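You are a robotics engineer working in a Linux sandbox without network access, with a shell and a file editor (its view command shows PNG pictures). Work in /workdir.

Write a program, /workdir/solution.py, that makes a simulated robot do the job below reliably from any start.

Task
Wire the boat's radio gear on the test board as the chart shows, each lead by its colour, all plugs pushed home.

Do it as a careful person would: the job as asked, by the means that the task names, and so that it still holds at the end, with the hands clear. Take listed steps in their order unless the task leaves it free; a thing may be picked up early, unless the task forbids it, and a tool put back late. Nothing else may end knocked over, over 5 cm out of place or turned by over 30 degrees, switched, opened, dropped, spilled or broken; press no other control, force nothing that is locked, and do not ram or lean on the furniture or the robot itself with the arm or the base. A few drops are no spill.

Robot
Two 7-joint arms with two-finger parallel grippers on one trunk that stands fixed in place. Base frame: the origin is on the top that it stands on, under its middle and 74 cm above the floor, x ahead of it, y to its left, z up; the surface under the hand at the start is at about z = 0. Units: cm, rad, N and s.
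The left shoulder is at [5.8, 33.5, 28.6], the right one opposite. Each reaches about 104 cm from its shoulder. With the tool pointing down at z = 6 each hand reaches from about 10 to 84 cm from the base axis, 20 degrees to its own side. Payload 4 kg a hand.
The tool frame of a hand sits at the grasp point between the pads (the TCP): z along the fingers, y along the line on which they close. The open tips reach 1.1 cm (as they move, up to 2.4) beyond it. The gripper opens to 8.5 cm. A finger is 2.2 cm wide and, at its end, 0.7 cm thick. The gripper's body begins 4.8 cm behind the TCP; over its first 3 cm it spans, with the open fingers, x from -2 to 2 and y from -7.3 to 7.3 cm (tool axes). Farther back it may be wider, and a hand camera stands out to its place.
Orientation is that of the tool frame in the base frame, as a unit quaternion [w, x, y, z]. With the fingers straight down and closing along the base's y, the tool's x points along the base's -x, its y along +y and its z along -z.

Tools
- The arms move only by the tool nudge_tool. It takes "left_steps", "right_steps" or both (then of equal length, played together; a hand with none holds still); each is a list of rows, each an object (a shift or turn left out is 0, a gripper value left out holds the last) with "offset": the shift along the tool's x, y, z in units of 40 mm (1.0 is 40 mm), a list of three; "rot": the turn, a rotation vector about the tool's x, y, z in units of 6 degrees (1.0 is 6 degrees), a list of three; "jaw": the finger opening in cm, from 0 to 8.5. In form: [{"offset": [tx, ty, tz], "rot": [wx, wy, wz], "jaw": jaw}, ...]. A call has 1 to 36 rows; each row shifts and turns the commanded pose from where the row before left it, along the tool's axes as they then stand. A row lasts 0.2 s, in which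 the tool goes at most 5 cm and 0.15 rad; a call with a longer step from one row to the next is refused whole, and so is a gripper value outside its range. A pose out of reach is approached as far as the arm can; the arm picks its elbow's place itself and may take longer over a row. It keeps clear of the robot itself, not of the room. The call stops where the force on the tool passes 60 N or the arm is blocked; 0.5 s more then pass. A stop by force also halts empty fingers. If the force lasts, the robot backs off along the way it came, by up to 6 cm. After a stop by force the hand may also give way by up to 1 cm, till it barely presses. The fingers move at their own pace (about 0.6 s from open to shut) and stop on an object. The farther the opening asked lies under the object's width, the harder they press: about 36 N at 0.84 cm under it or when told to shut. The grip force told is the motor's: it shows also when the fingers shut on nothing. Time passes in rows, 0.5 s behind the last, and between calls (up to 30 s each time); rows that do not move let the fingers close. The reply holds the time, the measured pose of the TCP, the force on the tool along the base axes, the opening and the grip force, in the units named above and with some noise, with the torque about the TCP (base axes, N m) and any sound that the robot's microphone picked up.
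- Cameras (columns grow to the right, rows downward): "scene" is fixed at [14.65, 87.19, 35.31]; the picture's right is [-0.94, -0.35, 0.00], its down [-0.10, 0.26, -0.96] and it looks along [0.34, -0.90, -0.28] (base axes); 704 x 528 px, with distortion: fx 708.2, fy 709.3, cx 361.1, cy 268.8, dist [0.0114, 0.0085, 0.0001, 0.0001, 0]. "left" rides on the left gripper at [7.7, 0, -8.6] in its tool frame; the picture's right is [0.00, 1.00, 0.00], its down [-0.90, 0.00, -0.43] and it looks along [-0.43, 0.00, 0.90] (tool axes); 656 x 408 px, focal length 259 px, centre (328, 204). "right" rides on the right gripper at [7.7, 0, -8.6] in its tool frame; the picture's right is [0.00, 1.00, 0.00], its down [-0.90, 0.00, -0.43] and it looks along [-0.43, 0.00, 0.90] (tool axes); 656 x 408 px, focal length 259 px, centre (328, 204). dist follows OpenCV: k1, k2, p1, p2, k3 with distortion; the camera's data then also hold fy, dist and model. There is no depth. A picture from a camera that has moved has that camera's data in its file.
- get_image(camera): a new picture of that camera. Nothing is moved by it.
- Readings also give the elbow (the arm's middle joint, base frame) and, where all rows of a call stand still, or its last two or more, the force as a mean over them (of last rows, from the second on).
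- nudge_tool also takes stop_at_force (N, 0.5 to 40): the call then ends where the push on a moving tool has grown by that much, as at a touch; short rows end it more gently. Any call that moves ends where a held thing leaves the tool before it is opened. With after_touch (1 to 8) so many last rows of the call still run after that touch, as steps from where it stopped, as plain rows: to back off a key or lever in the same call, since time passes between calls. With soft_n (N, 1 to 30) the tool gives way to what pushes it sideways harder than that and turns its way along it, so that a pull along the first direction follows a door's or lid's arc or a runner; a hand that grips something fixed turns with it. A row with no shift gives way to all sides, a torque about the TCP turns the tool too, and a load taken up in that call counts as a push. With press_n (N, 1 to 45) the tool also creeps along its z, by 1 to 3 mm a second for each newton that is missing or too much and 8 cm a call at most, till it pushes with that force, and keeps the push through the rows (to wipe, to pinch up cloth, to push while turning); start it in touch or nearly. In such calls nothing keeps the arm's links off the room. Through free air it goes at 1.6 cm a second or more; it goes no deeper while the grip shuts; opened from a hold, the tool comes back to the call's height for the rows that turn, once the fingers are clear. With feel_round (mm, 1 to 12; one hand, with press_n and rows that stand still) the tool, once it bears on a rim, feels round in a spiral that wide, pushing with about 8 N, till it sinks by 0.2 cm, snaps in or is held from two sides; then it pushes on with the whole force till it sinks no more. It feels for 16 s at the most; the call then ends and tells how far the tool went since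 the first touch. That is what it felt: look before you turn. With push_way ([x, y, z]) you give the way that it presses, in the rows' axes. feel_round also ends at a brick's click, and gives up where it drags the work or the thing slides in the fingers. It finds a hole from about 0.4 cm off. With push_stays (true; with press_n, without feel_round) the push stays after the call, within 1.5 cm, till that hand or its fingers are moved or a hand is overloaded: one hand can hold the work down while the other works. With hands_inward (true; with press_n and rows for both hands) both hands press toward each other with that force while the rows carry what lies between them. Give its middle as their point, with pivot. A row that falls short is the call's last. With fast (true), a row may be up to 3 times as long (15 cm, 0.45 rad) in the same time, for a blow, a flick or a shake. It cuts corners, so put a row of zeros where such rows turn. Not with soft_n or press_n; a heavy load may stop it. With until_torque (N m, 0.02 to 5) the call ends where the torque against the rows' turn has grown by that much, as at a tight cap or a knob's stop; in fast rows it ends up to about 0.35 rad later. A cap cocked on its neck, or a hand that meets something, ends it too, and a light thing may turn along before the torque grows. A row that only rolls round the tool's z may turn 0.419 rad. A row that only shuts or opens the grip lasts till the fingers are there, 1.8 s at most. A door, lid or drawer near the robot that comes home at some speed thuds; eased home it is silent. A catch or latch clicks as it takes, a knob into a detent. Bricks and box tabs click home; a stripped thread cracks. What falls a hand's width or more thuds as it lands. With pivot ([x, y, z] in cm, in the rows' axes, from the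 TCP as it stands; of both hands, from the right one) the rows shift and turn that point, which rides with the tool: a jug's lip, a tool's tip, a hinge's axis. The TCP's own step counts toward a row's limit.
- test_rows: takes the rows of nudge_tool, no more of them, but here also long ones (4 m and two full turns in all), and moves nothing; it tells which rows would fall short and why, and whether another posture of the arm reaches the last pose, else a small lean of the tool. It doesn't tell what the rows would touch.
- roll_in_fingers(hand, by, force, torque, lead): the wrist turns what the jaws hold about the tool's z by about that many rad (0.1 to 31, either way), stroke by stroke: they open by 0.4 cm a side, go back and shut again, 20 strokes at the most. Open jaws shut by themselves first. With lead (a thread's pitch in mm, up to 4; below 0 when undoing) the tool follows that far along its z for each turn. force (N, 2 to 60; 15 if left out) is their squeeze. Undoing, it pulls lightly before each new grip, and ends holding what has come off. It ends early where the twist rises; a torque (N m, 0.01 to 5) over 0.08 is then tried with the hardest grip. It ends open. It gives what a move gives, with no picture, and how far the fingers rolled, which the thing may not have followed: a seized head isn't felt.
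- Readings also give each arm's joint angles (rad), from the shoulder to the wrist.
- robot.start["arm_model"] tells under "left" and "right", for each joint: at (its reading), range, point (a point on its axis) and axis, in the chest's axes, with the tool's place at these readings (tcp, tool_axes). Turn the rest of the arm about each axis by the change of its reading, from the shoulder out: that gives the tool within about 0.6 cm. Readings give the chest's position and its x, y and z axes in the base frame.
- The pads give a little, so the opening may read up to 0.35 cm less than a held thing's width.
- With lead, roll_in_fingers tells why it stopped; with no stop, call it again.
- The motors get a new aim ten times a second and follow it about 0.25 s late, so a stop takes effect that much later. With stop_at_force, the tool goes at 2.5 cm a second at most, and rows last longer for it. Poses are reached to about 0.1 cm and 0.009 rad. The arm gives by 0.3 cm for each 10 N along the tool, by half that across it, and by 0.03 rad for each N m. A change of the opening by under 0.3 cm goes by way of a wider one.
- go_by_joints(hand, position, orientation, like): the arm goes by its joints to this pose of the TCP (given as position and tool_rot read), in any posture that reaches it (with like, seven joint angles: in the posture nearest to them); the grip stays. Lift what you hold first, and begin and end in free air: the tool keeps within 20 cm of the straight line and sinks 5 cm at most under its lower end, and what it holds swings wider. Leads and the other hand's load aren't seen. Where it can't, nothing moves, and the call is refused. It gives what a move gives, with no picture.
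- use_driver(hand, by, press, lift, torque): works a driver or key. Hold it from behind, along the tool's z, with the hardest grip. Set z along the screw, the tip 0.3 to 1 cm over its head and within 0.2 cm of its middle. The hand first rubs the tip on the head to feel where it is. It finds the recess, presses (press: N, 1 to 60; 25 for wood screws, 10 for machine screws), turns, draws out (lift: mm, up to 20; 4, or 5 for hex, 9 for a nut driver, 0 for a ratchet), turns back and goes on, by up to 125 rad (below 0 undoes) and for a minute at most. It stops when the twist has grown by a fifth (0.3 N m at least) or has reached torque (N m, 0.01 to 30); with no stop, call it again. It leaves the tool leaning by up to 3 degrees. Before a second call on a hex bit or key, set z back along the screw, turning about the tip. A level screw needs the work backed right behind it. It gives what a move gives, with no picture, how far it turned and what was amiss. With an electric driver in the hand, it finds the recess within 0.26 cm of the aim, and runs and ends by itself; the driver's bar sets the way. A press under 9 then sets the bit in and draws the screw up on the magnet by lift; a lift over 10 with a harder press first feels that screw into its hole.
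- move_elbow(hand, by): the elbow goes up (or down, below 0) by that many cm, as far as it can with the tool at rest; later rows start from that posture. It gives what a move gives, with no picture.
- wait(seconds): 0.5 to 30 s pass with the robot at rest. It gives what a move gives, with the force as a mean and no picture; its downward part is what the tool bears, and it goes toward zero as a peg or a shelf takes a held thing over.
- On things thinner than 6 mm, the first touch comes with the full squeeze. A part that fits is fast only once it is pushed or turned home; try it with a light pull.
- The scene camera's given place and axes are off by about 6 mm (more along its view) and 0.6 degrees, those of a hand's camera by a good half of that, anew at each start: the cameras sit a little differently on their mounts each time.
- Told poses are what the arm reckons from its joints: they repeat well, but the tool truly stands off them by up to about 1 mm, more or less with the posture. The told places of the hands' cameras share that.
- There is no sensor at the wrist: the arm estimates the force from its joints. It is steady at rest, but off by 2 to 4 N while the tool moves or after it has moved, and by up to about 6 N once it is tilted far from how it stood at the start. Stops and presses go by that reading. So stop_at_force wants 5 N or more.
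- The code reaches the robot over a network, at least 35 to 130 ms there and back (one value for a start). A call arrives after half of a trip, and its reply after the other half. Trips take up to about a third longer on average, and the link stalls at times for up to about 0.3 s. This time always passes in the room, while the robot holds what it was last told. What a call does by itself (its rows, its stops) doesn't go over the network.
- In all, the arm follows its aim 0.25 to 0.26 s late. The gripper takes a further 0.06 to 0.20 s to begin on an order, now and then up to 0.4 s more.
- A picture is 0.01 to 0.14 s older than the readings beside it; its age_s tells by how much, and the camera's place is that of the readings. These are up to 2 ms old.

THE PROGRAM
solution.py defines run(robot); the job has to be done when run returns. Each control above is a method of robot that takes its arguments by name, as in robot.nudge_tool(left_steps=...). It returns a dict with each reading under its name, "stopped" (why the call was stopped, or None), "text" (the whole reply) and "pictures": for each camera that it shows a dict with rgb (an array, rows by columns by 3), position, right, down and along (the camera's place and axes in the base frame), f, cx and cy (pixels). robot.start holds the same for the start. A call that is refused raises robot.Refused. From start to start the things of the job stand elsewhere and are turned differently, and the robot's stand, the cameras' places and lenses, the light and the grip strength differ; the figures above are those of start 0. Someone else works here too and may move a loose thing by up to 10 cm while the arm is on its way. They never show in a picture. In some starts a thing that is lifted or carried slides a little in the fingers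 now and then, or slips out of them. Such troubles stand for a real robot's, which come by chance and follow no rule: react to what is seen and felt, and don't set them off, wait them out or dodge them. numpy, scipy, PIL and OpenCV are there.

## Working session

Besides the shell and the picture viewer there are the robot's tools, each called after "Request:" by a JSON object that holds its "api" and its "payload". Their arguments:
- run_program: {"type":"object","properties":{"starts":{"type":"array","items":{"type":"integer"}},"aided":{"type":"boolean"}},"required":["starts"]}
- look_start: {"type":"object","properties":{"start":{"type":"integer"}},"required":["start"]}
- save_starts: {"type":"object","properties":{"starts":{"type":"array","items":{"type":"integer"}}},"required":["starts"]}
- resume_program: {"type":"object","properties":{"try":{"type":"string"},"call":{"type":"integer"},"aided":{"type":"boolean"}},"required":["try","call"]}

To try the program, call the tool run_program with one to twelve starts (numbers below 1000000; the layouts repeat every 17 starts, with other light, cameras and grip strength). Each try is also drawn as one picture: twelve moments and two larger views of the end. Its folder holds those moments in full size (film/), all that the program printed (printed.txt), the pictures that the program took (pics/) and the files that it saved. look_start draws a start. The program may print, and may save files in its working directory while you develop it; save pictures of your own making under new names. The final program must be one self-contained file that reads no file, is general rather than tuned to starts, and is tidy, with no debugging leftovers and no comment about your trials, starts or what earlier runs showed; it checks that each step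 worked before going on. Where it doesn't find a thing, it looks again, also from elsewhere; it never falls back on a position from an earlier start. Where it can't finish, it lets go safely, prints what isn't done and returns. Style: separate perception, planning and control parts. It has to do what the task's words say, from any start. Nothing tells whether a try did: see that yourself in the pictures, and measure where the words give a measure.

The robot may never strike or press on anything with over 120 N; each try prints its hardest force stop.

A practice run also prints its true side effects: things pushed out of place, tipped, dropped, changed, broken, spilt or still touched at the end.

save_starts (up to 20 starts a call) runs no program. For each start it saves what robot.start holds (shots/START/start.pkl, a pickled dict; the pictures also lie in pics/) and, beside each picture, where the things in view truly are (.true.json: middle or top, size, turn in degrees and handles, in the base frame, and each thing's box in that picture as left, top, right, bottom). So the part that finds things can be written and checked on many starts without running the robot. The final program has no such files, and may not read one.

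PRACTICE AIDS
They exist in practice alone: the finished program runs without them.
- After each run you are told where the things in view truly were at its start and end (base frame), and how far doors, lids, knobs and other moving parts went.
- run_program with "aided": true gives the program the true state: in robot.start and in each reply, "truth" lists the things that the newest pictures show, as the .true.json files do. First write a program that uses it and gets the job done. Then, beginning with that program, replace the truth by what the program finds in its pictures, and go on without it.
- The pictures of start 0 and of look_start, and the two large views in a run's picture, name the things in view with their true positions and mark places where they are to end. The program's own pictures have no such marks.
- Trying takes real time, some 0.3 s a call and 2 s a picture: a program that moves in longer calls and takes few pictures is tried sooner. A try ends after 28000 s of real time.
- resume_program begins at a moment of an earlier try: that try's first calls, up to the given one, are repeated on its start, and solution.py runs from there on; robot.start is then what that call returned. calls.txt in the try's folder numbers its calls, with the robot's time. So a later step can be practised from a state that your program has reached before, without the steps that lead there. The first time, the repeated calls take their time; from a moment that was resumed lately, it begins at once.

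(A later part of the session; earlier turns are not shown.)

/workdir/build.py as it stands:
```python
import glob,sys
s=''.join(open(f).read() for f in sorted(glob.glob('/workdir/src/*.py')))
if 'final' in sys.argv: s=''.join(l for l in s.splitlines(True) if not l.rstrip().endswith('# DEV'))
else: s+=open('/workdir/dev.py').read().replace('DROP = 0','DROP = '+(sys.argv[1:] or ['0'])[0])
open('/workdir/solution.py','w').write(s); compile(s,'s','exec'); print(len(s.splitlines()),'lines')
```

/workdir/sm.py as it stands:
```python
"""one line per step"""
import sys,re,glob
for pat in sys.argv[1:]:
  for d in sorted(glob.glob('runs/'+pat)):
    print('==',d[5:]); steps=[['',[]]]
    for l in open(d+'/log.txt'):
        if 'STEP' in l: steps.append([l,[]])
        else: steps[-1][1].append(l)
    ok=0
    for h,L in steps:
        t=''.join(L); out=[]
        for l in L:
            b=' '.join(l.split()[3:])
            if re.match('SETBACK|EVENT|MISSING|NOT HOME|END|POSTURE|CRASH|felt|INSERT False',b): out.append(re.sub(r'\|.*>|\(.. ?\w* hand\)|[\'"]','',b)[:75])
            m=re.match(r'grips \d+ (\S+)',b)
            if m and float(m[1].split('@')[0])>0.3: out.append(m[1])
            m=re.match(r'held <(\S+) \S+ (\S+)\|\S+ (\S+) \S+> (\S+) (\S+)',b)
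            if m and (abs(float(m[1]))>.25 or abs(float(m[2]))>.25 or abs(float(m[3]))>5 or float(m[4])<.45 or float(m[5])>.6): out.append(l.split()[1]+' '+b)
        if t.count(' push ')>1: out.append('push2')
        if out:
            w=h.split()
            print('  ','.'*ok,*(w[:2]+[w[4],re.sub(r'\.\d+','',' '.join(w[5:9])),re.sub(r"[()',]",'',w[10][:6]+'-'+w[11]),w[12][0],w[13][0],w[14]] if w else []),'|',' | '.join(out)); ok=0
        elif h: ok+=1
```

```bash
cd /workdir && python3 build.py final && cat src/1_basics.py src/5_plan.py src/6_arm.py
```

```text
1342 lines
"""Wire the boat's radio gear on the test board as the chart shows.

The hand cameras read the chart, find the sockets and measure each plug.  One hand at a time
takes a plug from above and pushes it into its socket until it snaps.
Lengths are in cm, angles in degrees and forces in N.
"""
import functools
import itertools
from dataclasses import dataclass

import cv2
import numpy as np
from scipy import ndimage
from scipy.optimize import least_squares
from scipy.spatial import KDTree
from scipy.spatial.transform import Rotation

# ======================================================================================
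# Sizes of the gear and of the robot
# ======================================================================================

COLOURS = ("red", "yellow", "white", "blue")
BLACK, SHADE, GREEN, VISIBLE = 4, 5, 6, 7       # further layers of a picture's colour map

# A plug's frame is in the middle of its body, with x along the pin.
BODY = np.array([1.3, 0.7, 0.7])                # half sizes
BODY_ROUNDING = 0.17
BOOT_END = -2.3
PIN_LENGTH = {"red": 0.95, "yellow": 0.95, "white": 1.4, "blue": 1.4}
CORD_LENGTH = {"red": 28.0, "yellow": 28.0, "white": 30.0, "blue": 28.0}

# The board's frame is on the table under the motor's socket, with x into the sockets.
SOCKET_HEIGHT = 3.0
BOARD_TOP = 1.5
BOARD_ENDS = (-29.0, 34.5)
UNIT_TOP = 4.85
BATTERY_MIDDLE = 26.0
SOCKETS = {                                     # place along the board, radius of the hole
    ("BATTERY", "OUT"): (23.0, 0.3),
    ("CONTROLLER", "BATT"): (15.0, 0.3),
    ("CONTROLLER", "MOTOR"): (11.5, 0.3),
    ("CONTROLLER", "SIGNAL"): (8.0, 0.2),
    ("MOTOR", "IN"): (0.0, 0.3),
    ("RECEIVER", "CH1"): (-7.7, 0.2),
    ("RECEIVER", "CH2"): (-11.0, 0.2),
    ("RECEIVER", "CH3"): (-14.3, 0.2),
    ("SERVO", "IN"): (-21.8, 0.2),
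}

# A hand's frame is at the TCP, with x ahead and z up when the fingers point down.
HAND_TO_TOOL = np.diag([-1.0, 1.0, -1.0])
CAMERA_ON_HAND = np.array([-7.7, 0.0, 8.6])
CAMERA_AXIS = np.array([0.43, 0.0, -0.903])
WRIST_ON_HAND = np.array([0.0, 0.0, 31.0])
FINGER_REACH = 2.35                             # beyond the TCP, when nearly shut
FINGER_HALF_WIDTH = 1.1
JAW_WIDE, JAW_AJAR, JAW_SHUT = 8.5, 2.2, 0.0


# ======================================================================================
# Geometry
# ======================================================================================

@dataclass(frozen=True, eq=False)
class Pose:
    """A frame: its origin and its axes (as columns) in the parent frame."""
    place: np.ndarray
    axes: np.ndarray

    def __call__(self, points):
        return self.place + np.asarray(points, float) @ self.axes.T

    def __matmul__(self, other):
        return Pose(self(other.place), self.axes @ other.axes)

    def local(self, points):
        return (np.asarray(points, float) - self.place) @ self.axes

    def inverse(self):
        return Pose(-self.place @ self.axes, self.axes.T)

    def shifted(self, by):
        return Pose(self.place + by, self.axes)

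    def at_height(self, z):
        return self.shifted([0, 0, z - self.place[2]])

    @property
    def angles(self):
        """Yaw, pitch (nose up) and roll."""
        return Rotation.from_matrix(self.axes).as_euler("ZYX", degrees=True) * [1, -1, 1]


def pose(place=(0, 0, 0), yaw=0.0, pitch=0.0, roll=0.0):
    turn = Rotation.from_euler("ZYX", [yaw, -pitch, roll], degrees=True)
    return Pose(np.array(place, float), turn.as_matrix())


def small_move(values):
    """The pose made of a shift and a rotation vector (rad)."""
    return Pose(np.array(values[:3], float), Rotation.from_rotvec(values[3:6]).as_matrix())


def unit(vectors):
    return vectors / (np.linalg.norm(vectors, axis=-1, keepdims=True) + 1e-9)


def ramp(values, low, high):
    return np.clip((values - low) / (high - low), 0, 1)


def lattice(xs, ys, zs):
    return np.stack(np.meshgrid(xs, ys, zs, indexing="ij"), axis=-1).astype(float)


def nearest(places, points):
    """For each place, the distance as seen from above to the nearest of some points."""
    if not len(points):
        return np.full(len(places), np.inf)
    return KDTree(np.asarray(points)[:, :2]).query(places)[0]


def wrapped(angle, middle=0.0):
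    return (angle - middle + 180) % 360 - 180 + middle


@dataclass(frozen=True, eq=False)
class Plug:
    colour: str
    pose: Pose

    @property
    def tip(self):
        return self.pose([BODY[0] + PIN_LENGTH[self.colour], 0, 0])


def socket_mouth(socket):
    return np.array([0.0, SOCKETS[socket][0], SOCKET_HEIGHT])


def seat_pose(board, socket):
    """The pose of a plug that is home in this socket."""
    return board @ pose(socket_mouth(socket) - [BODY[0], 0, 0])


# ======================================================================================
# Planning: which plug next, and where to
# ======================================================================================

def loop_clearance(places, sockets, length):
    """How far places of the board's frame are outside the loop that a lead makes between its sockets."""
    one, other = (SOCKETS[socket][0] for socket in sockets)
    radius = abs(one - other) / 2
    legs = BODY[0] - BOOT_END + 1 + (length - np.pi * radius) / 2
    return np.hypot(np.minimum(places[..., 0] + legs, 0), places[..., 1] - (one + other) / 2) - radius


def enclosure(left, right, place):
    """How much a place is within the U of a loose lead that has its plugs at the other two."""
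    return (ramp(left[..., 1] - place[1], -4, -2) * ramp(place[1] - right[..., 1], -4, -2)
            * ramp(np.maximum(left[..., 0], right[..., 0]) - place[0], -5, -3)
            * ramp(place[0] - (left[..., 0] + right[..., 0]) / 2, -18, -14))


class Layout:
    """The leads as seen from above in the board's frame, and the next move that keeps them untangled.

    A plug that is lifted out of another lead's loop links the two cords.  So the leads are wired
    one after the other, and plugs that lie where an earlier lead's loop will be are first laid aside.
    """

    TANGLE = 4.0                                # the cost of a likely tangle
    MOVE = 0.5                                  # the cost of laying a plug aside

    def __init__(self, board, wiring, seated, loose, clutter, spots, history):
        self.board, self.seated, self.spots, self.history = board, frozenset(seated), spots, history
        self.sockets, self.ends, self.spot_costs = {}, {}, {}
        points, layers = clutter
        for index, colour in enumerate(COLOURS):
            self.sockets[colour] = [socket for socket in SOCKETS if wiring.get(socket) == colour]
            plugs = sorted((plug for plug in loose if plug.colour == colour),
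                           key=lambda plug: board.local(plug.pose([BOOT_END, 0, 0]))[1])
            for socket in self.sockets[colour]:
                if socket in seated or plugs:
                    self.ends[socket] = Plug(colour, seat_pose(board, socket)) if socket in seated else plugs.pop()
            others = board.local(points[(layers != index) & (layers != BLACK)])
            shunned = [self.place(plug) for plug in history if plug.colour == colour]
            self.spot_costs[colour] = (2 * ramp(nearest(spots - [0.5, 0], others), 4.5, 1) + 0.02 * abs(spots[:, 0] + 7)
                                       + 0.5 * ramp(nearest(spots, shunned), 3, 1))

    def place(self, plug):
        return self.board.local(plug.pose.place)[:2]

    def loose_ends(self, colour):
        return [socket for socket in self.sockets[colour] if socket in self.ends and socket not in self.seated]

    def end_places(self, colour):
        """Where a lead's left and right plugs are, or None unless both are known."""
        if all(socket in self.ends for socket in self.sockets[colour]):
            return [self.place(self.ends[socket]) for socket in self.sockets[colour]]
        return None

    def reluctance(self, plug):
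        """The cost of going for a plug that has given trouble, or may lie under another loose lead."""
        earlier = [self.place(each) for each in self.history if each.colour == plug.colour]
        failures = sum(np.linalg.norm(place - self.place(plug)) < 2 for place in earlier)
        around = [self.end_places(colour) for colour in COLOURS if colour != plug.colour and len(self.loose_ends(colour)) == 2]
        return (0.8 * max(0, failures - 1) + 0.4 * max(0, len(earlier) - 5)
                + 0.3 * sum(enclosure(*ends, self.place(plug)) for ends in around))

    def awkwardness(self, colour, left, right):
        """How much a lead with its plugs at these places is crossed, skewed, stretched or laid over other plugs."""
        cost = ramp(left[..., 1] - right[..., 1], 7.5, 2) + 0.3 * ramp(abs(left[..., 0] - right[..., 0]), 4, 12)
        cost = cost + ramp(np.linalg.norm(left - right, axis=-1) / CORD_LENGTH[colour], 0.6, 1.0)
        return cost + sum(enclosure(left, right, self.place(self.ends[socket]))
                          for other in COLOURS if other != colour for socket in self.loose_ends(other))

    def clearance(self, places, colours):
        return np.min([loop_clearance(places, self.sockets[colour], CORD_LENGTH[colour]) for colour in colours], axis=0)

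    def leading_move(self, colour, goals):
        """Of the goals for a lead's ends, the (socket, goal) to begin with: the one that spreads the ends."""
        def spread(socket):
            outward = 1 if socket == self.sockets[colour][0] else -1
            plug = self.ends[socket]
            return outward * (goals[socket][1] - self.place(plug)[1]) - 10 * self.reluctance(plug)

        socket = max(goals, key=spread)
        return socket, goals[socket]

    def make_way(self, colour, earlier):
        """The cost of keeping a lead out of these other leads' loops, and the spots for the ends that must move."""
        loose = self.loose_ends(colour)
        blocked = [ramp(self.clearance(self.place(self.ends[socket]), earlier), 3.4, 2.2) for socket in loose]
        if len(loose) < 2 or not any(blocked):
            return self.TANGLE * sum(blocked), {}
        places, costs = [], []
        for socket, share in zip(loose, blocked):
            here = self.place(self.ends[socket])
            cost = self.MOVE + self.reluctance(self.ends[socket]) + self.spot_costs[colour]
            cost += 0.03 * np.linalg.norm(self.spots - here, axis=1)
            cost += self.TANGLE * ramp(self.clearance(self.spots, earlier), 5, 3)
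            places.append(np.vstack([here, self.spots]))
            costs.append(np.concatenate([[self.TANGLE * share], cost]))
        left, right = places[0][:, None], places[1][None]
        tangle = self.awkwardness(colour, left, right) + (self.clearance((left + right) / 2, earlier) < 0)
        tangle[0, 0] = 0
        total = costs[0][:, None] + costs[1][None] + self.TANGLE * tangle
        choice = np.unravel_index(total.argmin(), total.shape)
        return total.min(), {socket: self.spots[k - 1] for socket, k in zip(loose, choice) if k}

    def next_step(self):
        """The plug to move, the pose that it is to get, and its socket unless it is only laid aside."""
        make_way = functools.cache(self.make_way)
        options = []
        for order in itertools.permutations(colour for colour in COLOURS if self.loose_ends(colour)):
            first = order[0]
            ways = {colour: make_way(colour, frozenset(order[:k])) for k, colour in enumerate(order) if k}
            in_the_way = [colour for colour in ways if ways[colour][1] and make_way(colour, frozenset([first]))[1]]
            if in_the_way:
                socket, spot = self.leading_move(in_the_way[0], ways[in_the_way[0]][1])
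                step = self.ends[socket], self.board @ pose([*spot, BODY[2]]), None
            else:
                socket, _ = self.leading_move(first, {each: socket_mouth(each) for each in self.loose_ends(first)})
                step = self.ends[socket], seat_pose(self.board, socket), socket
            begun = any(each in self.seated for each in self.sockets[first])
            cost = sum(cost for cost, _ in ways.values()) + self.reluctance(step[0])
            options.append((cost - 0.4 * begun + (self.end_places(first) is None), step))
            SCORES[step] = order, options[-1][0], {c: [g.tolist() for g in w[1].values()] for c, w in ways.items() if w[1]}  # DEV
        options and note("order", *SCORES[min(options, key=lambda option: option[0])[1]])  # DEV
        return min(options, key=lambda option: option[0])[1] if options else None

    def neighbours(self):
        """The loose ends of two leads that lie next to each other, as (left, right), for each such pair."""
        whole = [colour for colour in COLOURS if len(self.loose_ends(colour)) == 2]
        whole.sort(key=lambda colour: -sum(self.end_places(colour))[1])
        return [(self.sockets[left][1], self.sockets[right][0]) for left, right in zip(whole, whole[1:])]

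    def step_beside(self, end, other, side):
        """The step that lays one plug to that side of another."""
        x, y = min(self.place(self.ends[end])[0], -6), self.place(self.ends[other])[1] + 3.8 * side
        return self.ends[end], self.board @ pose([x, y, BODY[2]]), None

    def resting_spots(self, plug, near):
        """Poses in which a plug that was taken up may be laid down near a place, the best first."""
        cost = self.spot_costs[plug.colour] + 0.12 * np.linalg.norm(self.spots - self.board.local(near)[:2], axis=1)
        if self.end_places(plug.colour):
            ends = [self.spots if self.ends[socket] is plug else self.place(self.ends[socket])
                    for socket in self.sockets[plug.colour]]
            cost += 2 * self.awkwardness(plug.colour, *ends)
        return [self.board @ pose([*self.spots[k], BODY[2]]) for k in np.argsort(cost)]


# ======================================================================================
# Planning: how to take a plug
# ======================================================================================

FIRM_HOLDS = (-0.3, 0.05, -0.8)                 # places along a plug where it can be held to push it
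LOOSE_HOLDS = (-1.7, 1.2, -2.7, 2.6)            # places that serve only to draw it into the open
GRIP_DEPTHS = (0.55, 0.2)                       # of the finger tips under the plug's axis


@dataclass(frozen=True, eq=False)
class Grip:
    hand: Pose
    along: float                                # where it holds the lead, from the plug's middle
    opening: float
    retreat: float                              # how far to draw the plug back before lifting it

    @property
    def firm(self):
        return self.along in FIRM_HOLDS


def grip_pose(spot, reverse, lean, depth=GRIP_DEPTHS[0]):
    """The hand's pose for holding a spot of a lead by its sides, with the finger tips off the table."""
    yaw, pitch, _ = spot.angles
    pitch = 0 if abs(pitch) < 2.5 else np.clip(pitch, -25, 20)
    hand = pose(spot.place, yaw, pitch) @ pose(yaw=180 * reverse, pitch=lean) @ pose([0, 0, FINGER_REACH - depth])
    lowest = hand(lattice((-FINGER_HALF_WIDTH, FINGER_HALF_WIDTH), [0], [-FINGER_REACH]))[..., 2].min()
    return hand.shifted([0, 0, max(0.0, 0.12 - lowest)])


def hits_gear(hand, opening, board, seats):
    """Whether the fingers would meet the board, its units or a plug that is seated in them."""
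    across = np.outer((-1, 1), opening / 2 + np.array([0, 0.6, 1.3])).ravel()
    fingers = hand(lattice((-FINGER_HALF_WIDTH, 0, FINGER_HALF_WIDTH), across,
                           np.arange(-FINGER_REACH, 3, 0.6)).reshape(-1, 3))
    x, y, z = board.local(fingers).T
    if np.any((x > -0.15) & (y > BOARD_ENDS[0]) & (y < BOARD_ENDS[1]) & (z < UNIT_TOP)):
        return True
    return any((abs(seat.local(fingers) + [0.5, 0, 0]) < [1.85, 0.75, 0.8]).all(axis=1).any() for seat in seats)


def crowding(hand, opening, points):
    """How much clutter the fingers would trap between them, press down or push aside."""
    x, y, z = hand.local(points).T
    over_tips, outward = z + FINGER_REACH + 0.25, abs(y) - opening / 2
    harm = np.select([outward < 0.45, outward < 0.8, (outward < 1.4) & (over_tips > 0.9)], [1, 0.5, 0.15])
    return 0.05 * harm[(over_tips > 0) & (abs(x) < FINGER_HALF_WIDTH + 0.1)].sum()


def plan_grips(plug, reverse, lean, clutter, board, seats):
    """Ways to take a plug, each with its cost.

    Where something lies over or against the plug, the cheapest way holds its boot or cord instead,
    so that it can be drawn out and laid in the open.
    """
    points, layers = clutter
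    coloured = layers == COLOURS.index(plug.colour)
    trail = follow_cord(plug, points[coloured])
    x, y, z = plug.pose.local(points).T
    own = (coloured | (layers == BLACK)) & (x > BOOT_END - 0.6) & (x < 1.7) & (abs(y) < 1.1) & (z < 1.6)
    own |= (x > 1) & (x < 3) & (abs(y) < 0.4) & (z < 0.5)
    for spot in trail:
        own |= coloured & (abs(spot.local(points)) < [0.9, 0.55, 1.5]).all(axis=1)
    overhead = x[~own & (abs(y) < 1) & (z > 0) & (x < 3.2)]

    spots = [(along, plug.pose @ pose([along, 0, 0])) for along in FIRM_HOLDS + LOOSE_HOLDS]
    spots += [(BOOT_END - k, trail[k]) for k in range(2, len(trail) - 1)]
    options = []
    for along, spot in spots:
        on_body = abs(along) < BODY[0] + FINGER_HALF_WIDTH
        for depth, opening in itertools.product(GRIP_DEPTHS, (JAW_AJAR, 1.9)) if on_body else [(0.8, 1.4)]:
            hand = grip_pose(spot, reverse, lean, depth)
            if hits_gear(hand, opening, board, seats):
                continue
            retreat = 3.8 - overhead[overhead > along].min(initial=3.8)
            while retreat > 0 and hits_gear(hand.shifted(-retreat * spot.axes[:, 0] * [1, 1, 0]), opening, board, seats):
                retreat -= 0.5
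            cost = crowding(hand, opening, points[~own]) + 0.1 * abs(along - FIRM_HOLDS[0])
            cost += 0.1 * (along != FIRM_HOLDS[0]) + 0.8 * (along not in FIRM_HOLDS)
            cost += 0.25 * (depth == GRIP_DEPTHS[1]) + 0.15 * (opening != JAW_AJAR)
            options.append((cost, Grip(hand, along, opening, max(retreat, 0))))
    note("   grips", len(trail), *["%.2f@%.1f/%.1f/z%.1f/r%.1f" % (c, g.along, g.opening, g.hand.place[2], g.retreat) for c, g in sorted(options, key=lambda o: o[0])[:2] + options[:1]])  # DEV
    return options


# ======================================================================================
# Control: one arm
# ======================================================================================

class Setback(Exception):
    """A step did not work out; the job goes on from a fresh look."""


class Arm:
    """Moves one hand, and keeps its commanded pose, its readings and its camera's calibration."""

    EASY_POSTURE = [-0.9, 0.33, -1.45, 1.73, 0.34, 1.38, 2.52]      # elbow up and a little outward
    WRIST_RANGE = (26.5, 69.0)                                      # distance from the shoulder

    def __init__(self, robot, name):
        self.robot, self.name = robot, name
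        self.side = 1 if name == "left" else -1
        start = robot.start
        chest = Pose(np.array(start["chest position"]), np.transpose(start["chest axes"]))
        self.shoulder = chest(start["arm_model"][name]["point"][1])
        self.reply = start
        self.aim = self.hand
        self.snaps = self.pops = 0              # of plugs going home and coming out, as heard so far
        self.mount = pose()
        self.board = None                       # the board's pose as this arm reckons it

    def reading(self, what):
        return self.reply[f"{self.name}_{what}"]

    @property
    def hand(self):
        w, x, y, z = self.reading("tool_rot")
        return Pose(np.array(self.reading("position"), float),
                    Rotation.from_quat([x, y, z, w]).as_matrix() @ HAND_TO_TOOL)

    @property
    def holding(self):
        return self.reading("grasp_force") > 3 and self.reading("grip_width") > 0.1

    def look(self):
        picture = self.robot.get_image(camera=self.name)["pictures"][self.name]
        record_view(self)  # DEV
        return View(picture, self.hand, self.mount)

    def yaw_of(self, hand):
        """A hand pose's yaw, counted the way round that this arm's last joint can turn."""
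        return wrapped(hand.angles[0], 70 * self.side)

    def strain(self, hand):
        """Below 0 where a hand pose is within the arm's reach and twist."""
        wrist = hand(WRIST_ON_HAND) - self.shoulder
        distance = np.linalg.norm(wrist)
        twist = self.side * (np.degrees(np.arctan2(wrist[1], wrist[0])) - self.yaw_of(hand))
        return max(self.WRIST_RANGE[0] - distance, distance - self.WRIST_RANGE[1], (twist - 35) / 5)

    def drawn_in(self, hand):
        """A hand pose moved level toward the shoulder, as far as is needed to reach it."""
        wrist = hand(WRIST_ON_HAND) - self.shoulder
        return hand.shifted(-unit(wrist * [1, 1, 0]) * max(0, np.linalg.norm(wrist) - self.WRIST_RANGE[1] - 2))

    def _rows(self, path, pace):
        rows, last = [], self.aim
        for goal in path:
            begin = np.concatenate([last.place, [self.yaw_of(last)], last.angles[1:]])
            change = np.concatenate([goal.place, [self.yaw_of(goal)], goal.angles[1:]]) - begin
            count = int(np.ceil(max(np.linalg.norm(change[:3]) / pace, np.linalg.norm(change[3:]) / 6.5) - 1e-3))
            for k in range(1, count + 1):
                values = begin + change * k / count
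                hand = pose(values[:3], *values[3:])
                step = last.inverse() @ hand
                turn = Rotation.from_matrix(step.axes).as_rotvec(degrees=True)
                rows.append({"offset": (HAND_TO_TOOL @ step.place / 4).tolist(),
                             "rot": (HAND_TO_TOOL @ turn / 6).tolist()})
                last = hand
        return rows

    def _nudge(self, rows, **options):
        """Play rows; tells whether they all ran."""
        try:
            self.reply = self.robot.nudge_tool(**{f"{self.name}_steps": rows}, **options)
        except self.robot.Refused as refusal:
            self.aim = self.hand
            raise Setback(f"a move was refused ({refusal})") from refusal
        self.snaps += "snap" in str(self.reply.get("heard"))
        self.pops += "pop" in str(self.reply.get("heard"))
        complete = not self.reply["stopped"] and "out of reach" not in self.reply["text"]
        if not complete:
            self.aim = self.hand
        return complete

    def try_move(self, *path, pace=4.0, jaw=None, settle=0, **options):
        """Go through these hand poses at so many cm a row; tells whether the hand got there."""
        rows = self._rows(path, pace) + [{} for _ in range(settle)] or [{}]
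        if jaw is not None:
            rows[0]["jaw"] = jaw
        self.aim = path[-1]
        arrived = all(self._nudge(rows[k:k + 36], **options) for k in range(0, len(rows), 36))
        error = self.aim.inverse() @ self.hand
        if settle and (np.linalg.norm(error.place) > 0.14 or abs(error.angles).max() > 0.7):
            self.aim = self.hand
        return arrived

    def move(self, *path, **options):
        if not self.try_move(*path, **options):
            raise Setback(self.reply["stopped"] or "a pose was out of reach")

    def set_jaw(self, opening):
        self._nudge([{"jaw": opening}, {}, {}])

    def feel_ahead(self, way, force):
        """Push along a base direction, feeling round for a hole."""
        self._nudge([{}, {}, {}], press_n=force, feel_round=4, push_way=(HAND_TO_TOOL @ (way @ self.aim.axes)).tolist())
        self.aim = self.hand

    def ease_posture(self):
        """Bring the elbow up and unwind the wrist, if the joints have strayed."""
        joints = self.reading("joint angles")
        if joints[1] > 0 and abs(joints[0]) < 2 and abs(joints[4]) < 1.3 and joints[6] > 1:
            return
        easy = pose([38, 26 * self.side, 32])
        self.try_move(self.aim.at_height(32), easy, settle=1)
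        try:
            self.reply = self.robot.go_by_joints(hand=self.name, position=easy.place.tolist(),
                                                 orientation=[0, 0, 1, 0], like=self.EASY_POSTURE)
            self.aim = self.hand
        except self.robot.Refused:
            note("POSTURE refused", self.name)  # DEV
            return
```

```bash
cd /workdir && cat src/2_view.py src/3_chart.py src/4_plugs.py
```

```text
# ======================================================================================
# Perception: pictures
# ======================================================================================

class View:
    """A picture of a hand camera, with the hand's pose and the correction of the camera's mount."""

    def __init__(self, picture, hand, mount):
        left, _, right = np.linalg.svd(np.transpose([picture[k] for k in ("right", "down", "along")]))
        self.told = Pose(np.array(picture["position"], float), left @ right)
        self.camera = self.told @ mount
        self.hand = hand
        self.rgb = np.asarray(picture["rgb"], np.float32)
        self.focal = picture["f"]
        self.centre = np.array([picture["cx"], picture["cy"]]) - 0.5

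    def project(self, points):
        seen = self.camera.local(points)
        return seen[..., :2] / np.maximum(seen[..., 2:], 0.1) * self.focal + self.centre

    def rays(self, pixels):
        flat = (np.asarray(pixels, float) - self.centre) / self.focal
        return np.concatenate([flat, np.ones_like(flat[..., :1])], axis=-1) @ self.camera.axes.T

    def on_level(self, pixels, height):
        rays = self.rays(pixels)
        return self.camera.place + rays * (height - self.camera.place[2]) / rays[..., 2:]

    def sample(self, image, points):
        """The values that an image of this view has where these points appear."""
        pixels = self.project(points).astype(np.float32)
        table = pixels.reshape(len(pixels), -1, 2)
        values = cv2.remap(image, table, None, cv2.INTER_LINEAR)
        return values.reshape(pixels.shape[:-1] + image.shape[2:])

    def colours_at(self, points):
        return np.concatenate([self.sample(half, points) for half in self._layers], axis=-1)

    def layer(self, index):
        return self._layers[index // 4][..., index % 4]

    def _layers(self):
        visible = self._past_open_fingers()[..., None]
        layers = np.dstack([colour_map(self.rgb) * visible, visible]).astype(np.float32)
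        return layers[..., :4].copy(), layers[..., 4:].copy()

    def _past_open_fingers(self):
        visible = np.ones(self.rgb.shape[:2], np.float32)
        parts = [lattice((-2.2, 2.2), (-7.3, 7.3), (4.6, 8))]
        for side in (-1, 1):
            parts.append(lattice((-1.3, 1.3), (4.1 * side, 5.7 * side), (-1.25, 3)))
            parts.append(lattice((-2.1, 2.1), (3.6 * side, 7.5 * side), (2.0, 8)))
        for part in parts:
            corners = self.project(self.hand(part.reshape(-1, 3))).astype(np.int32)
            cv2.fillConvexPoly(visible, cv2.convexHull(corners), 0)
        return visible


def colour_map(rgb):
    """How much each pixel is red, yellow, white, blue, black, shaded and green.

    Colours are judged against the bare wood nearby, which cancels exposure, cast and glare.
    """
    light = np.log(cv2.GaussianBlur(rgb, (0, 0), 0.7) + 8)
    light -= np.median(light[:len(light) // 2:3, ::3].reshape(-1, 3), axis=0)
    for reach in (12, 4):
        r, g, b = np.moveaxis(light, 2, 0)
        wood = (abs(r - g) < 0.11) & (abs(b - g) < 0.16) & (g > -0.7) & (g < 0.3)
        sums = np.dstack([light * wood[..., None], wood.astype(np.float32)])
        sums = cv2.resize(sums, None, fx=0.25, fy=0.25, interpolation=cv2.INTER_AREA)
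        sums = cv2.resize(cv2.GaussianBlur(sums, (0, 0), reach), light.shape[1::-1])
        light -= sums[..., :3] / (sums[..., 3:] + 0.01)
    r, g, b = np.moveaxis(light, 2, 0)
    red = ramp(r - g, 0.12, 0.45)
    green = ramp(g - r, 0.3, 0.5) * ramp(2 * g - r - b, 0.2, 0.35)
    yellow = ramp(2 * g - r - b + 0.5 * np.minimum(g, 0.4), 0.14, 0.5) * ramp(r - b, -0.05, 0.1)
    blue = ramp(b - r, 0.5, 0.9) * ramp(b, -0.9, -0.5) * (1 - green)
    white = ramp(b, 0.1, 0.5) * ramp(b - r, 0.05, 0.2) * (1 - blue)
    plain = (1 - red) * (1 - blue) * (1 - green)
    black = ramp(-r, 0.4, 0.9) * ramp(b - r, 0.0, 0.2) * plain
    shade = ramp(-r, 0.1, 0.6) * plain
    return np.dstack([red, yellow, white, blue, black, shade, green])


# ======================================================================================
# Perception: the board
# ======================================================================================

def rough_board(view):
    """The board's pose from the foot of the green battery's front face, or None."""
    green = (view.layer(GREEN) > 0.5).astype(np.uint8)
    outlines, _ = cv2.findContours(green, cv2.RETR_EXTERNAL, cv2.CHAIN_APPROX_NONE)
    for outline in sorted(outlines, key=cv2.contourArea, reverse=True):
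        if cv2.contourArea(outline) < 600:
            break
        points = view.on_level(outline[:, 0], BOARD_TOP) * [1, 1, 0]
        frames = [pose(yaw=yaw) for yaw in np.arange(-40, 40, 0.5)]
        frame = min(frames, key=lambda f: np.ptp(np.percentile(f.local(points)[:, 0], [2, 25])))
        points = frame.local(points)
        front = np.percentile(points[:, 0], 14)
        foot = points[points[:, 0] < front + 0.5, 1]
        if 11 < np.ptp(foot) < 17:
            return frame @ pose([front, (foot.min() + foot.max()) / 2 - BATTERY_MIDDLE, 0])
    return None


def find_socket(view, board, socket, search):
    """The pixel of an empty socket (a dark hole in a grey ring) near its expected place, or None."""
    step, radius = 0.02, SOCKETS[socket][1]
    mouth = socket_mouth(socket)
    sight = mouth - board.local(view.camera.place)
    if unit(sight)[0] < 0.22 or view.colours_at(board([mouth]))[0, VISIBLE] < 0.5:
        return None
    inner, outer = round((radius + 0.22) / step), round(search / step)
    span = np.arange(-inner - outer, inner + outer + 1) * step
    face = view.sample(view.rgb, board(mouth + lattice([0], span, span)[0])).min(axis=2)
    distance = np.hypot(*np.mgrid[-inner:inner + 1, -inner:inner + 1]) * step
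    scores = []
    for casing in (0.1, 0.5, 1.0):
        ring = np.select([distance < radius, distance < radius + 0.1], [0, 1], casing)
        ring = cv2.GaussianBlur(ring.astype(np.float32), (0, 0), 2.4, sigmaY=2.2)
        scores.append(cv2.matchTemplate(face, ring, cv2.TM_CCOEFF_NORMED))
    scores = np.max(scores, axis=0)
    offset = np.array(np.unravel_index(scores.argmax(), scores.shape)) - outer
    if scores.max() < 0.7 or abs(offset).max() == outer:
        return None
    return view.project(board(mouth + [0, *offset * step]))


def calibrate(views, rough):
    """Solve for the camera's mount and the board's pose from the sockets in several views.

    Gives (mount, board), or None if too few sockets agree.
    """
    leeway = np.array([0.4, 0.4, 0.5, 0.007, 0.007, 0.007, 3.0, 3.0, 0.1, 0.003, 0.001, 0.1])

    def apply(values):
        for view in views:
            view.camera = view.told @ small_move(values[:6])
        return rough @ small_move(values[6:])

    def misfit(values):
        board = apply(values)
        errors = [view.project(board(socket_mouth(socket))) - pixel for view, socket, pixel in sightings]
        return np.concatenate([np.ravel(errors) / 0.4, values / leeway / 2])

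    def sight(values, search):
        board = apply(values)
        return [(view, socket, pixel) for view in views for socket in SOCKETS
                if (pixel := find_socket(view, board, socket, search)) is not None]

    guesses = [np.array([0] * 6 + [x, y] + [0] * 4, float) for x in (0, -0.9, 0.9, -1.8, 1.8) for y in (0, -1.2, 1.2)]
    values = max(guesses, key=lambda guess: len(sight(guess, 1.1)))
    for search in (1.3, 0.9, 0.4):
        sightings = sight(values, search)
        if len(sightings) < 5:
            return None
        for loss in ("soft_l1", "cauchy"):
            values = least_squares(misfit, values, loss=loss, x_scale=leeway).x
    errors = np.linalg.norm(misfit(values)[:-12].reshape(-1, 2), axis=1)
    agreeing = [view for (view, _, _), error in zip(sightings, errors) if error < 3]
    note("calibrate", len(sightings), len(agreeing), len(set(agreeing)), np.median(errors) * 0.4, values[:3], np.degrees(values[3:6]), apply(values))  # DEV
    if len(agreeing) < 10 or len(set(agreeing)) < 4:
        return None
    return small_move(values[:6]), apply(values)


# ======================================================================================
# Perception: the chart
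# ======================================================================================

CHART_STAND = pose([9.5, 0, 0], pitch=-29)      # about where the chart leans, in the board's frame
CHART_PIXEL = 0.1
BOX_WIDTH = 12.4
BOX_ASIDE = 13.3                                # from the name of a lead to the boxes at its ends
PORT_BELOW = 2.3                                # from a unit's name to the name of its socket


@functools.cache
def lettering(text):
    """Pictures of a line of bold capitals in the middle of a box, in all likely sizes."""
    ink, end = np.zeros((90, 700), np.uint8), 0
    for letter in text:
        cv2.putText(ink, letter, (end + 10, 70), cv2.FONT_HERSHEY_SIMPLEX, 2, 255, 7)
        end += {" ": 17, "T": 36}.get(letter, cv2.getTextSize(letter, cv2.FONT_HERSHEY_SIMPLEX, 2, 1)[0][0])
    x, y, width, height = cv2.boundingRect(ink)
    ink, pictures = ink[y:y + height, x:x + width].astype(np.float32), []
    for tall, stretch in itertools.product(np.geomspace(0.95, 2.2, 28), (1.15, 1.28)):
        size = round(tall * stretch * width / height / CHART_PIXEL), round(tall / CHART_PIXEL)
        spare = round(BOX_WIDTH / CHART_PIXEL) - size[0]
        if spare >= 0:
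            line = cv2.resize(ink, size, interpolation=cv2.INTER_AREA)
            pictures.append(strokes(np.pad(line, ((2, 2), (spare // 2, spare - spare // 2))), 1.2))
    return pictures


def strokes(ink, blur):
    """Smoothed ink in which the upright strokes stand out over rules and bars."""
    return cv2.GaussianBlur(ink, (0, 0), blur) - 0.7 * cv2.blur(ink, (21, 1))


def match_text(ink, text):
    """How well a line of text matches the ink at best, and the row and column of its middle there."""
    matches = []
    for line in lettering(text):
        _, score, _, (column, row) = cv2.minMaxLoc(cv2.matchTemplate(ink, line, cv2.TM_CCOEFF_NORMED))
        matches.append((score, row + len(line) // 2, column + line.shape[1] // 2))
    return max(matches)


def read_box(ink, row, column):
    """The socket that a box of the chart names, or None if it is in doubt."""
    size = round((BOX_WIDTH + 2.4) / CHART_PIXEL), round(3.4 / CHART_PIXEL)
    lines = [cv2.getRectSubPix(ink, size, (column, row + below / CHART_PIXEL)) for below in (0, PORT_BELOW)]
    ranking = sorted((sum(match_text(*pair)[0] for pair in zip(lines, socket)), socket) for socket in SOCKETS)
    (second, _), (first, socket) = ranking[-2:]
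    SCORES.setdefault("chart", []).append((first, first - second))  # DEV
    return socket if first > max(1.1, second + 0.02) else None


def read_chart(view, board):
    """The colour of the lead that the chart gives to each socket, or None if it is not legible."""
    sheet = lattice([0], np.arange(44, -34, -CHART_PIXEL), np.arange(34, 0, -CHART_PIXEL))[0].swapaxes(0, 1)
    grey = view.sample(view.rgb, (board @ CHART_STAND)(sheet)).mean(axis=2) + 5
    ink = strokes(1 - grey / cv2.morphologyEx(grey, cv2.MORPH_CLOSE, np.ones((15, 15))), 0.7)
    wiring = {}
    for colour in COLOURS:
        score, row, column = match_text(ink, f"{colour.upper()} LEAD")
        SCORES.setdefault("chart", []).append((score, 0))  # DEV
        if score < 0.5:
            return None
        for side in (-1, 1):
            wiring[read_box(ink, row, column + side * BOX_ASIDE / CHART_PIXEL)] = colour
    return wiring if None not in wiring and len(wiring) == 2 * len(COLOURS) else None


# ======================================================================================
# Perception: plugs and cords
# ======================================================================================

def body_edge_samples():
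    """Points along the edges of a plug's body, and the normals of the two faces at each."""
    core, samples = BODY - BODY_ROUNDING, []
    for along, first, second in ((0, 1, 2), (1, 2, 0), (2, 0, 1)):
        for one, other in itertools.product((-1, 1), repeat=2):
            faces = one * np.eye(3)[first], other * np.eye(3)[second]
            for share in np.linspace(-0.9, 0.9, 10 if along == 0 else 5):
                samples.append(((faces[0] + faces[1] + share * np.eye(3)[along]) * core, *faces))
    return np.moveaxis(np.array(samples), 1, 0)


EDGE_POINTS, EDGE_FACE_A, EDGE_FACE_B = body_edge_samples()
TOP_EDGE, FOOT_EDGE, BOOT_EDGE = range(3)
EDGE_TRUST = [1.0, 0.3, 1.0]
SWELL = [0.02, 0, 0]
LOOSE_RESTRAINT = [0.05, 0.05, 0.1, 0.25, 0.15, 0.05, 1.0, 0.3, 1.0]    # on shifts, turns and swellings
GRIPPED_RESTRAINT = [0.3, 0.5, 0.3, 5.0, 0.4, 5.0, 1.0, 1.0, 1.0]
SEATED_RESTRAINT = [0.05, 1.0, 5.0, 0.1, 3.0, 1.0, 1.0, 1.0, 1.0]


def plug_outline(plug, view):
    """Points on the outlines of body and boot (plug frame), their outward normals and their kinds.

    The upright faces of a white plug take the wood's colour, so they don't count as body.
    """
    eye = plug.pose.local(view.camera.place)
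    sight = unit(eye - EDGE_POINTS)
    facing_a, facing_b = ((face * sight).sum(axis=1) > 0 for face in (EDGE_FACE_A, EDGE_FACE_B))
    lit_a, lit_b = ((face @ plug.pose.axes[2] > 0.4) | (face[:, 0] < 0) | (plug.colour != "white")
                    for face in (EDGE_FACE_A, EDGE_FACE_B))
    shown_a, shown_b = facing_a & lit_a, facing_b & lit_b
    inner = np.where(shown_a[:, None], EDGE_FACE_A, EDGE_FACE_B)
    outer = EDGE_FACE_A + EDGE_FACE_B - inner
    normals = unit(np.cross(np.cross(inner, outer), sight))
    bulge = np.where((facing_a & facing_b)[:, None], 0.5 * inner + 0.87 * outer, normals)
    kinds = np.where(inner @ plug.pose.axes[2] > 0.4, TOP_EDGE, FOOT_EDGE)
    on_outline = (shown_a != shown_b) & ((inner[:, 0] >= 0) | (abs(EDGE_POINTS[:, 1]) > 0.4))
    outline = list(zip(*(part[on_outline] for part in (EDGE_POINTS + BODY_ROUNDING * bulge, normals, kinds))))
    across, upward = unit(np.cross([1, 0, 0], eye)), unit(eye * [0, 1, 1])
    for side in (-1, 1):
        for x in np.linspace(-2.15, -1.55, 4):
            radius = np.interp(x, [BOOT_END, -BODY[0]], [0.25, 0.41])
            outline.append(([x, 0, 0] + side * radius * across, side * across, BOOT_EDGE))
        for spread in (0.03, 0.08):
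            end = [BOOT_END + 0.04 * (plug.colour != "white"), 0, 0] + 0.21 * upward + side * spread * across
            outline.append((end, unit(np.cross(across, eye - end)), BOOT_EDGE))
    return (np.array(part) for part in zip(*outline))


def other_colours(colours, colour):
    return colours[..., :len(COLOURS)].sum(axis=-1) - colours[..., COLOURS.index(colour)]


def measure_outline(plug, view, search):
    """For each outline point: its motion with the pose, the edge's offset and clarity, and if it is in sight."""
    points, normals, kinds = plug_outline(plug, view)
    steps = np.linspace(-search, search, 25)
    colours = view.colours_at(plug.pose(points[:, None] + normals[:, None] * steps[:, None]))
    profiles = colours[np.arange(len(points)), :, np.where(kinds == BOOT_EDGE, BLACK, COLOURS.index(plug.colour))]
    falls = np.maximum(-np.diff(profiles, axis=1), 0)
    middles = (steps[1:] + steps[:-1]) / 2
    peaks = middles[ndimage.gaussian_filter1d(falls, 1.5, axis=1).argmax(axis=1)]
    falls *= abs(middles - peaks[:, None]) < 0.2
    contrast = falls.sum(axis=1)
    offsets = falls @ middles / (contrast + 1e-6)
    hidden = 1 - colours[..., VISIBLE] + other_colours(colours, plug.colour) * (abs(steps) < 0.2)
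    motion = np.column_stack([normals, np.cross(points, normals), np.eye(3)[kinds]])
    return motion, offsets, ramp(contrast, 0.25, 0.6), hidden.max(axis=1) < 0.75


def fit_plug(plug, views, restraint=None):
    """Fit a plug's pose to its outlines.  Gives the plug and the share of the outline that fits.

    Each kind of edge may seem swollen or shrunk.  A restraint draws the plug toward the pose that
    it is expected in; without one it is drawn only toward lying level.
    """
    expected, swelling = restraint and plug.pose, np.zeros(3)
    restraint = np.diag(restraint or LOOSE_RESTRAINT)
    for search in (0.7, 0.7, 0.6, 0.5, 0.4, 0.3, 0.3, 0.25, 0.25, 0.25):
        measured = zip(*(measure_outline(plug, view, search) for view in views))
        motion, offsets, clarity, in_sight = (np.concatenate(part) for part in measured)
        clarity *= in_sight
        drawn = plug.pose.inverse() @ (expected or pose(plug.pose.place, plug.pose.angles[0]))
        drawn = [*drawn.place, *Rotation.from_matrix(drawn.axes).as_rotvec(), *SWELL]
        change = np.concatenate([np.zeros(6), swelling])
        for scale in (search, search / 3, search / 6):
            weights = np.sqrt(clarity * (motion[:, 6:] @ EDGE_TRUST) / (1 + ((offsets - motion @ change) / scale) ** 2))
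            change = np.linalg.lstsq(np.vstack([motion * weights[:, None], restraint]),
                                     np.concatenate([offsets * weights, restraint @ drawn]), rcond=None)[0]
        moved = plug.pose @ small_move(change)
        quarter_turns = round(moved.angles[2] / 90)
        plug, swelling = Plug(plug.colour, moved @ pose(roll=-90 * quarter_turns)), change[6:]
    SCORES["swelling"] = swelling  # DEV
    return plug, clarity @ (abs(offsets - motion @ change) < 0.1) / max(in_sight.sum(), 0.7 * len(in_sight))


def seen_colours(views, points):
    """The colours at points in space, as a mean over the views that show them."""
    total = sum(view.colours_at(points) for view in views)
    return total / np.maximum(total[..., VISIBLE:], 0.5)


def likeness(colour, poses, views):
    """How much each pose looks like a plug: a coloured body on its own, a dark boot, then cord."""
    def colours(points):
        return seen_colours(views, np.array([each(points.reshape(-1, 3)) for each in poses]))

    own = COLOURS.index(colour)
    body = colours(lattice(np.linspace(-1, 1, 5), (-0.45, -0.15, 0.15, 0.45), [0.5])).mean(axis=1)
    body = body[:, own] / np.maximum(1 - 0.8 * other_colours(body, colour), 0.55)
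    flanks = colours(lattice((-1.9, -0.9, 0, 0.7), (-1.4, 1.4), [0]))[..., own].mean(axis=1)
    boot = colours(lattice((-1.7, -1.85, -2.0), [0], [0.1])).mean(axis=1)
    cord = colours(lattice((-2.8, -3.2, 3.0, 3.5), (-0.3, 0, 0.3), [0]))[..., own].reshape(-1, 2, 2, 3)
    behind, ahead = cord.max(axis=3).mean(axis=2).T
    return 1.5 * body - 0.5 - flanks + 0.4 * (boot[:, SHADE] - boot[:, own]) + 0.4 * behind - 0.3 * ahead


def overlap(one, other):
    """Whether two finds claim the same body or the same boot."""
    spots = [[0, 0, 0], [BOOT_END + 0.5, 0, 0]]
    bodies, boots = np.linalg.norm(one.pose(spots) - other.pose(spots), axis=1)
    return bodies < 1.2 or (boots < 1.3 and one.colour == other.colour)


def find_plugs(views, board, xs, ys, colours, least_score):
    """The plugs of these colours within a rectangle of the board's frame, the likeliest first."""
    step = 0.2
    grid = board(lattice(np.arange(*xs, step), np.arange(*ys, step), np.arange(1.2, 5.3, 0.8)))
    levels = [seen_colours(views, grid[:, :, k])[..., :len(COLOURS)] for k in range(grid.shape[2])]
    found = []
    for colour in colours:
        solid = np.stack([level[..., COLOURS.index(colour)] for level in levels], axis=2)
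        solid = ndimage.gaussian_filter(solid ** 2, (0.55 / step, 0.55 / step, 0), mode="constant")
        solid *= 1 - 0.01 * np.arange(len(levels))
        best = solid.max(axis=2)
        peaks = np.argwhere((best == ndimage.maximum_filter(best, 9)) & (best > 0.17))
        for i, j in sorted(peaks, key=lambda peak: -best[tuple(peak)])[:10]:
            middle = grid[i, j, solid[i, j].argmax()] - [0, 0, 0.5]
            guesses = [pose(middle, yaw) @ pose([x, 0, 0]) for yaw in range(0, 360, 10) for x in (-0.6, 0, 0.6)]
            scores = likeness(colour, guesses, views)
            if scores.max() < min(0.4, least_score - 0.9):
                continue
            plug, fit = fit_plug(Plug(colour, guesses[scores.argmax()]), views)
            score = likeness(colour, [plug.pose], views)[0] + fit
            if score > least_score and -0.3 < plug.pose.place[2] < 7:
                found.append((score, plug))
    plugs = []
    for _, plug in sorted(found, key=lambda entry: -entry[0]):
        if not any(overlap(plug, other) for other in plugs):
            plugs.append(plug)
            SCORES[plug] = _  # DEV
    return plugs


def find_clutter(views, board, xs, ys, step):
    """Points on the cords and plugs within a rectangle of the board's frame, and their layers."""
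    heights = np.arange(-1.5, 7.0, 0.25)
    grid = board(lattice(np.arange(*xs, step), np.arange(*ys, step), heights))
    agreement, witnesses, filled = 0, 0, 1
    for view in views:
        colours = view.colours_at(grid)
        agreement = agreement + colours[..., :BLACK + 1]
        witnesses = witnesses + colours[..., VISIBLE]
        filled = np.minimum(filled, colours[..., :BLACK + 1].sum(axis=-1) + 1 - colours[..., VISIBLE])
    solid = agreement * (filled / np.maximum(witnesses, 2))[..., None]
    solid *= (heights[:, None] < 3.8) | (agreement > 0.75 * len(views))
    points, layers = [], []
    for layer in range(BLACK + 1):
        middle = ndimage.gaussian_filter(solid[..., layer] ** 2, (0.7, 0.7, 3), mode="constant").argmax(axis=2)
        i, j = np.nonzero((solid[..., layer].max(axis=2) > 0.55) & (abs(heights[middle] - 2.6) < 3.2))
        points.append(grid[i, j, middle[i, j]])
        layers.append(np.full(len(i), layer))
    return np.concatenate(points), np.concatenate(layers)


def follow_cord(plug, points):
    """Poses along the cord behind a plug, a cm apart, as far as these points of its colour show it."""
    trail = [pose(plug.pose([BOOT_END, 0, 0]), plug.pose.angles[0])]
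    while len(trail) < 10:
        options = []
        for bend in range(-24, 25, 6):
            ahead = trail[-1] @ pose(yaw=bend) @ pose([-1, 0, 0])
            near = points[np.linalg.norm((points - ahead.place) * [1, 1, 0.2], axis=1) < 0.35]
            options.append((len(near) - abs(bend) / 10, ahead, near))
        support, ahead, near = max(options, key=lambda option: option[0])
        if support < 3:
            break
        trail.append(ahead.at_height(np.median(near[:, 2])))
    return trail


def upper_cords(view, middle, colours):
    """Which of two cords is on top at each of their crossings round a pose on the table, from back to front.

    A crossing shows as a short break in the lower cord that is filled by the upper one.
    """
    step = 0.08
    span = np.arange(-10, 10, step)
    seen = view.colours_at(middle(lattice(span, span, [0.45])[:, :, 0]))
    masks = {colour: ndimage.binary_opening(seen[..., COLOURS.index(colour)] > 0.35) for colour in colours}
    crossings = []
    for upper, lower in itertools.permutations(colours):
        pieces, count = ndimage.label(masks[lower])
        pieces_near = sum(ndimage.distance_transform_edt(pieces != k) * step < 1.2
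                          for k in range(1, count + 1) if np.sum(pieces == k) * step ** 2 > 0.4)
        breaks, count = ndimage.label((pieces_near > 1) & masks[upper])
        crossings += [(np.nonzero(breaks == k)[0].mean(), upper) for k in range(1, count + 1)]
    note("crossings", colours, [(round(x * step - 10), c) for x, c in sorted(crossings)]); SCORES["masks"] = masks  # DEV
    return [upper for _, upper in sorted(crossings)]


def measure_held(plug, view):
    """The plug as it sits in the fingers, or None if it has slid too far to be pushed in well."""
    seen, fit = fit_plug(plug, [view], GRIPPED_RESTRAINT)
    slide = plug.pose.inverse() @ seen.pose
    size = max(np.linalg.norm(slide.place) / 0.55, abs(slide.angles[1]) / 11)
    note("   held", slide, fit, size)  # DEV
    if size > 1 or fit < (0.15 if plug.colour == "white" else 0.5):
        return None
    share = 0.5 + 0.5 * ramp(size, 0.25, 0.5)   # a small slide may as well be an error of this picture
    return Plug(plug.colour, plug.pose @ pose(slide.place * [share, 1, share], pitch=slide.angles[1] * share))


def is_home(colour, seat, views):
    """Whether a plug of this colour is seen right up against its socket."""
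    seen, fit = max((fit_plug(Plug(colour, seat @ pose([-gap, 0, 0])), views, SEATED_RESTRAINT) for gap in (0, 0.6, 1.2)),
                    key=lambda result: result[1])
    note("   home?", colour, seat.inverse() @ seen.pose, fit)  # DEV
    return fit > 0.4 and seat.local(seen.pose.place)[0] > -0.22
```

```bash
cd /workdir && ls runs/013_start88 runs/013_start88/film; cat runs/013_start88/printed.txt; python3 sm.py '013_start88' | cut -c1-220
```

```text
runs/013_start88:
calls.txt
dev.pkl
film
film.png
log.txt
moves.txt
pics
printed.txt
solution.py

runs/013_start88/film:
00_0s.png
01_35s.png
02_61s.png
03_101s.png
04_128s.png
05_158s.png
06_202s.png
07_259s.png
08_324s.png
09_449s.png
10_562s.png
11_669s.png
The yellow lead needs another look: the plug could not be carried all the way.
The yellow lead needs another look: the plug could not be carried all the way.
The yellow lead needs another look: the plug could not be carried all the way.
The yellow lead needs another look: stopped in row 12 (left hand): the force on the tool changed by as much as was asked; the commanded pose now lies on the row's line, as far along as the tool got.
The yellow lead needs another look: stopped in row 12 (left hand): the force on the tool changed by as much as was asked; the commanded pose now lies on the row's line, as far along as the tool got.
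The yellow lead needs another look: stopped in row 12 (left hand): the force on the tool changed by as much as was asked; the commanded pose now lies on the row's line, as far along as the tool got.
The red lead needs another look: stopped in row 12 (left hand): the force on the tool changed by as much as was asked; the commanded pose now lies on the row's line, as far along as the tool got.
The red lead needs another look: stopped in row 11 (left hand): the force on the tool changed by as much as was asked; the commanded pose now lies on the row's line, as far along as the tool got.
The yellow lead needs another look: stopped in row 12 (left hand): the force on the tool changed by as much as was asked; the commanded pose now lies on the row's line, as far along as the tool got.
== 013_start88
   .... c139 v42 yellow <38 31 0|11 -8 MOTO-IN l F 0 | 1.34@-2.7/1.4/z2.5/r5.4 | EVENT left left hand out of reach, approached as far as the arm can: row 5  | SETBACK the plug could not be carried all the way
    c158 v47 yellow <38 31 0|8 -6 MOTO-IN l F 0 | 1.39@-2.7/1.4/z2.5/r5.5 | SETBACK the plug could not be carried all the way
    c177 v52 yellow <38 31 0|9 -7 MOTO-IN l F 0 | 1.45@-4.3/1.4/z2.5/r5.8 | EVENT injected drop | SETBACK the plug could not be carried all the way
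    c196 v57 yellow <38 31 0|8 -7 MOTO-IN l F 0 | 1.44@-2.7/1.4/z2.5/r5.7 | SETBACK stopped in row 12 : the force on the tool changed by as much as was
    c210 v62 yellow <38 31 0|7 -7 MOTO-IN l F 0 | 1.29@-1.7/2.2/z2.5/r5.4 | SETBACK stopped in row 12 : the force on the tool changed by as much as was
    c224 v67 yellow <38 31 0|6 -4 MOTO-IN l F 0 | 1.10@-0.8/1.9/z2.5/r3.9 | SETBACK stopped in row 12 : the force on the tool changed by as much as was
   . c261 v78 red <39 33 0|7 -5 BATT-OUT l F 0 | 1.02@0.1/1.9/z2.5/r0.0 | SETBACK stopped in row 12 : the force on the tool changed by as much as was
    c275 v83 red <39 33 0|6 -4 BATT-OUT l F 0 | 1.27@1.2/2.2/z2.7/r0.0 | SETBACK stopped in row 11 : the force on the tool changed by as much as was
    c289 v88 yellow <38 31 0|12 -2 MOTO-IN l F 0 | 1.01@-0.8/1.9/z2.5/r4.5 | SETBACK stopped in row 12 : the force on the tool changed by as much as was
   .. c349 v105 red <39 33 0|19 -3 BATT-OUT l F 0 | END real 641.03 cpu 35.98
```

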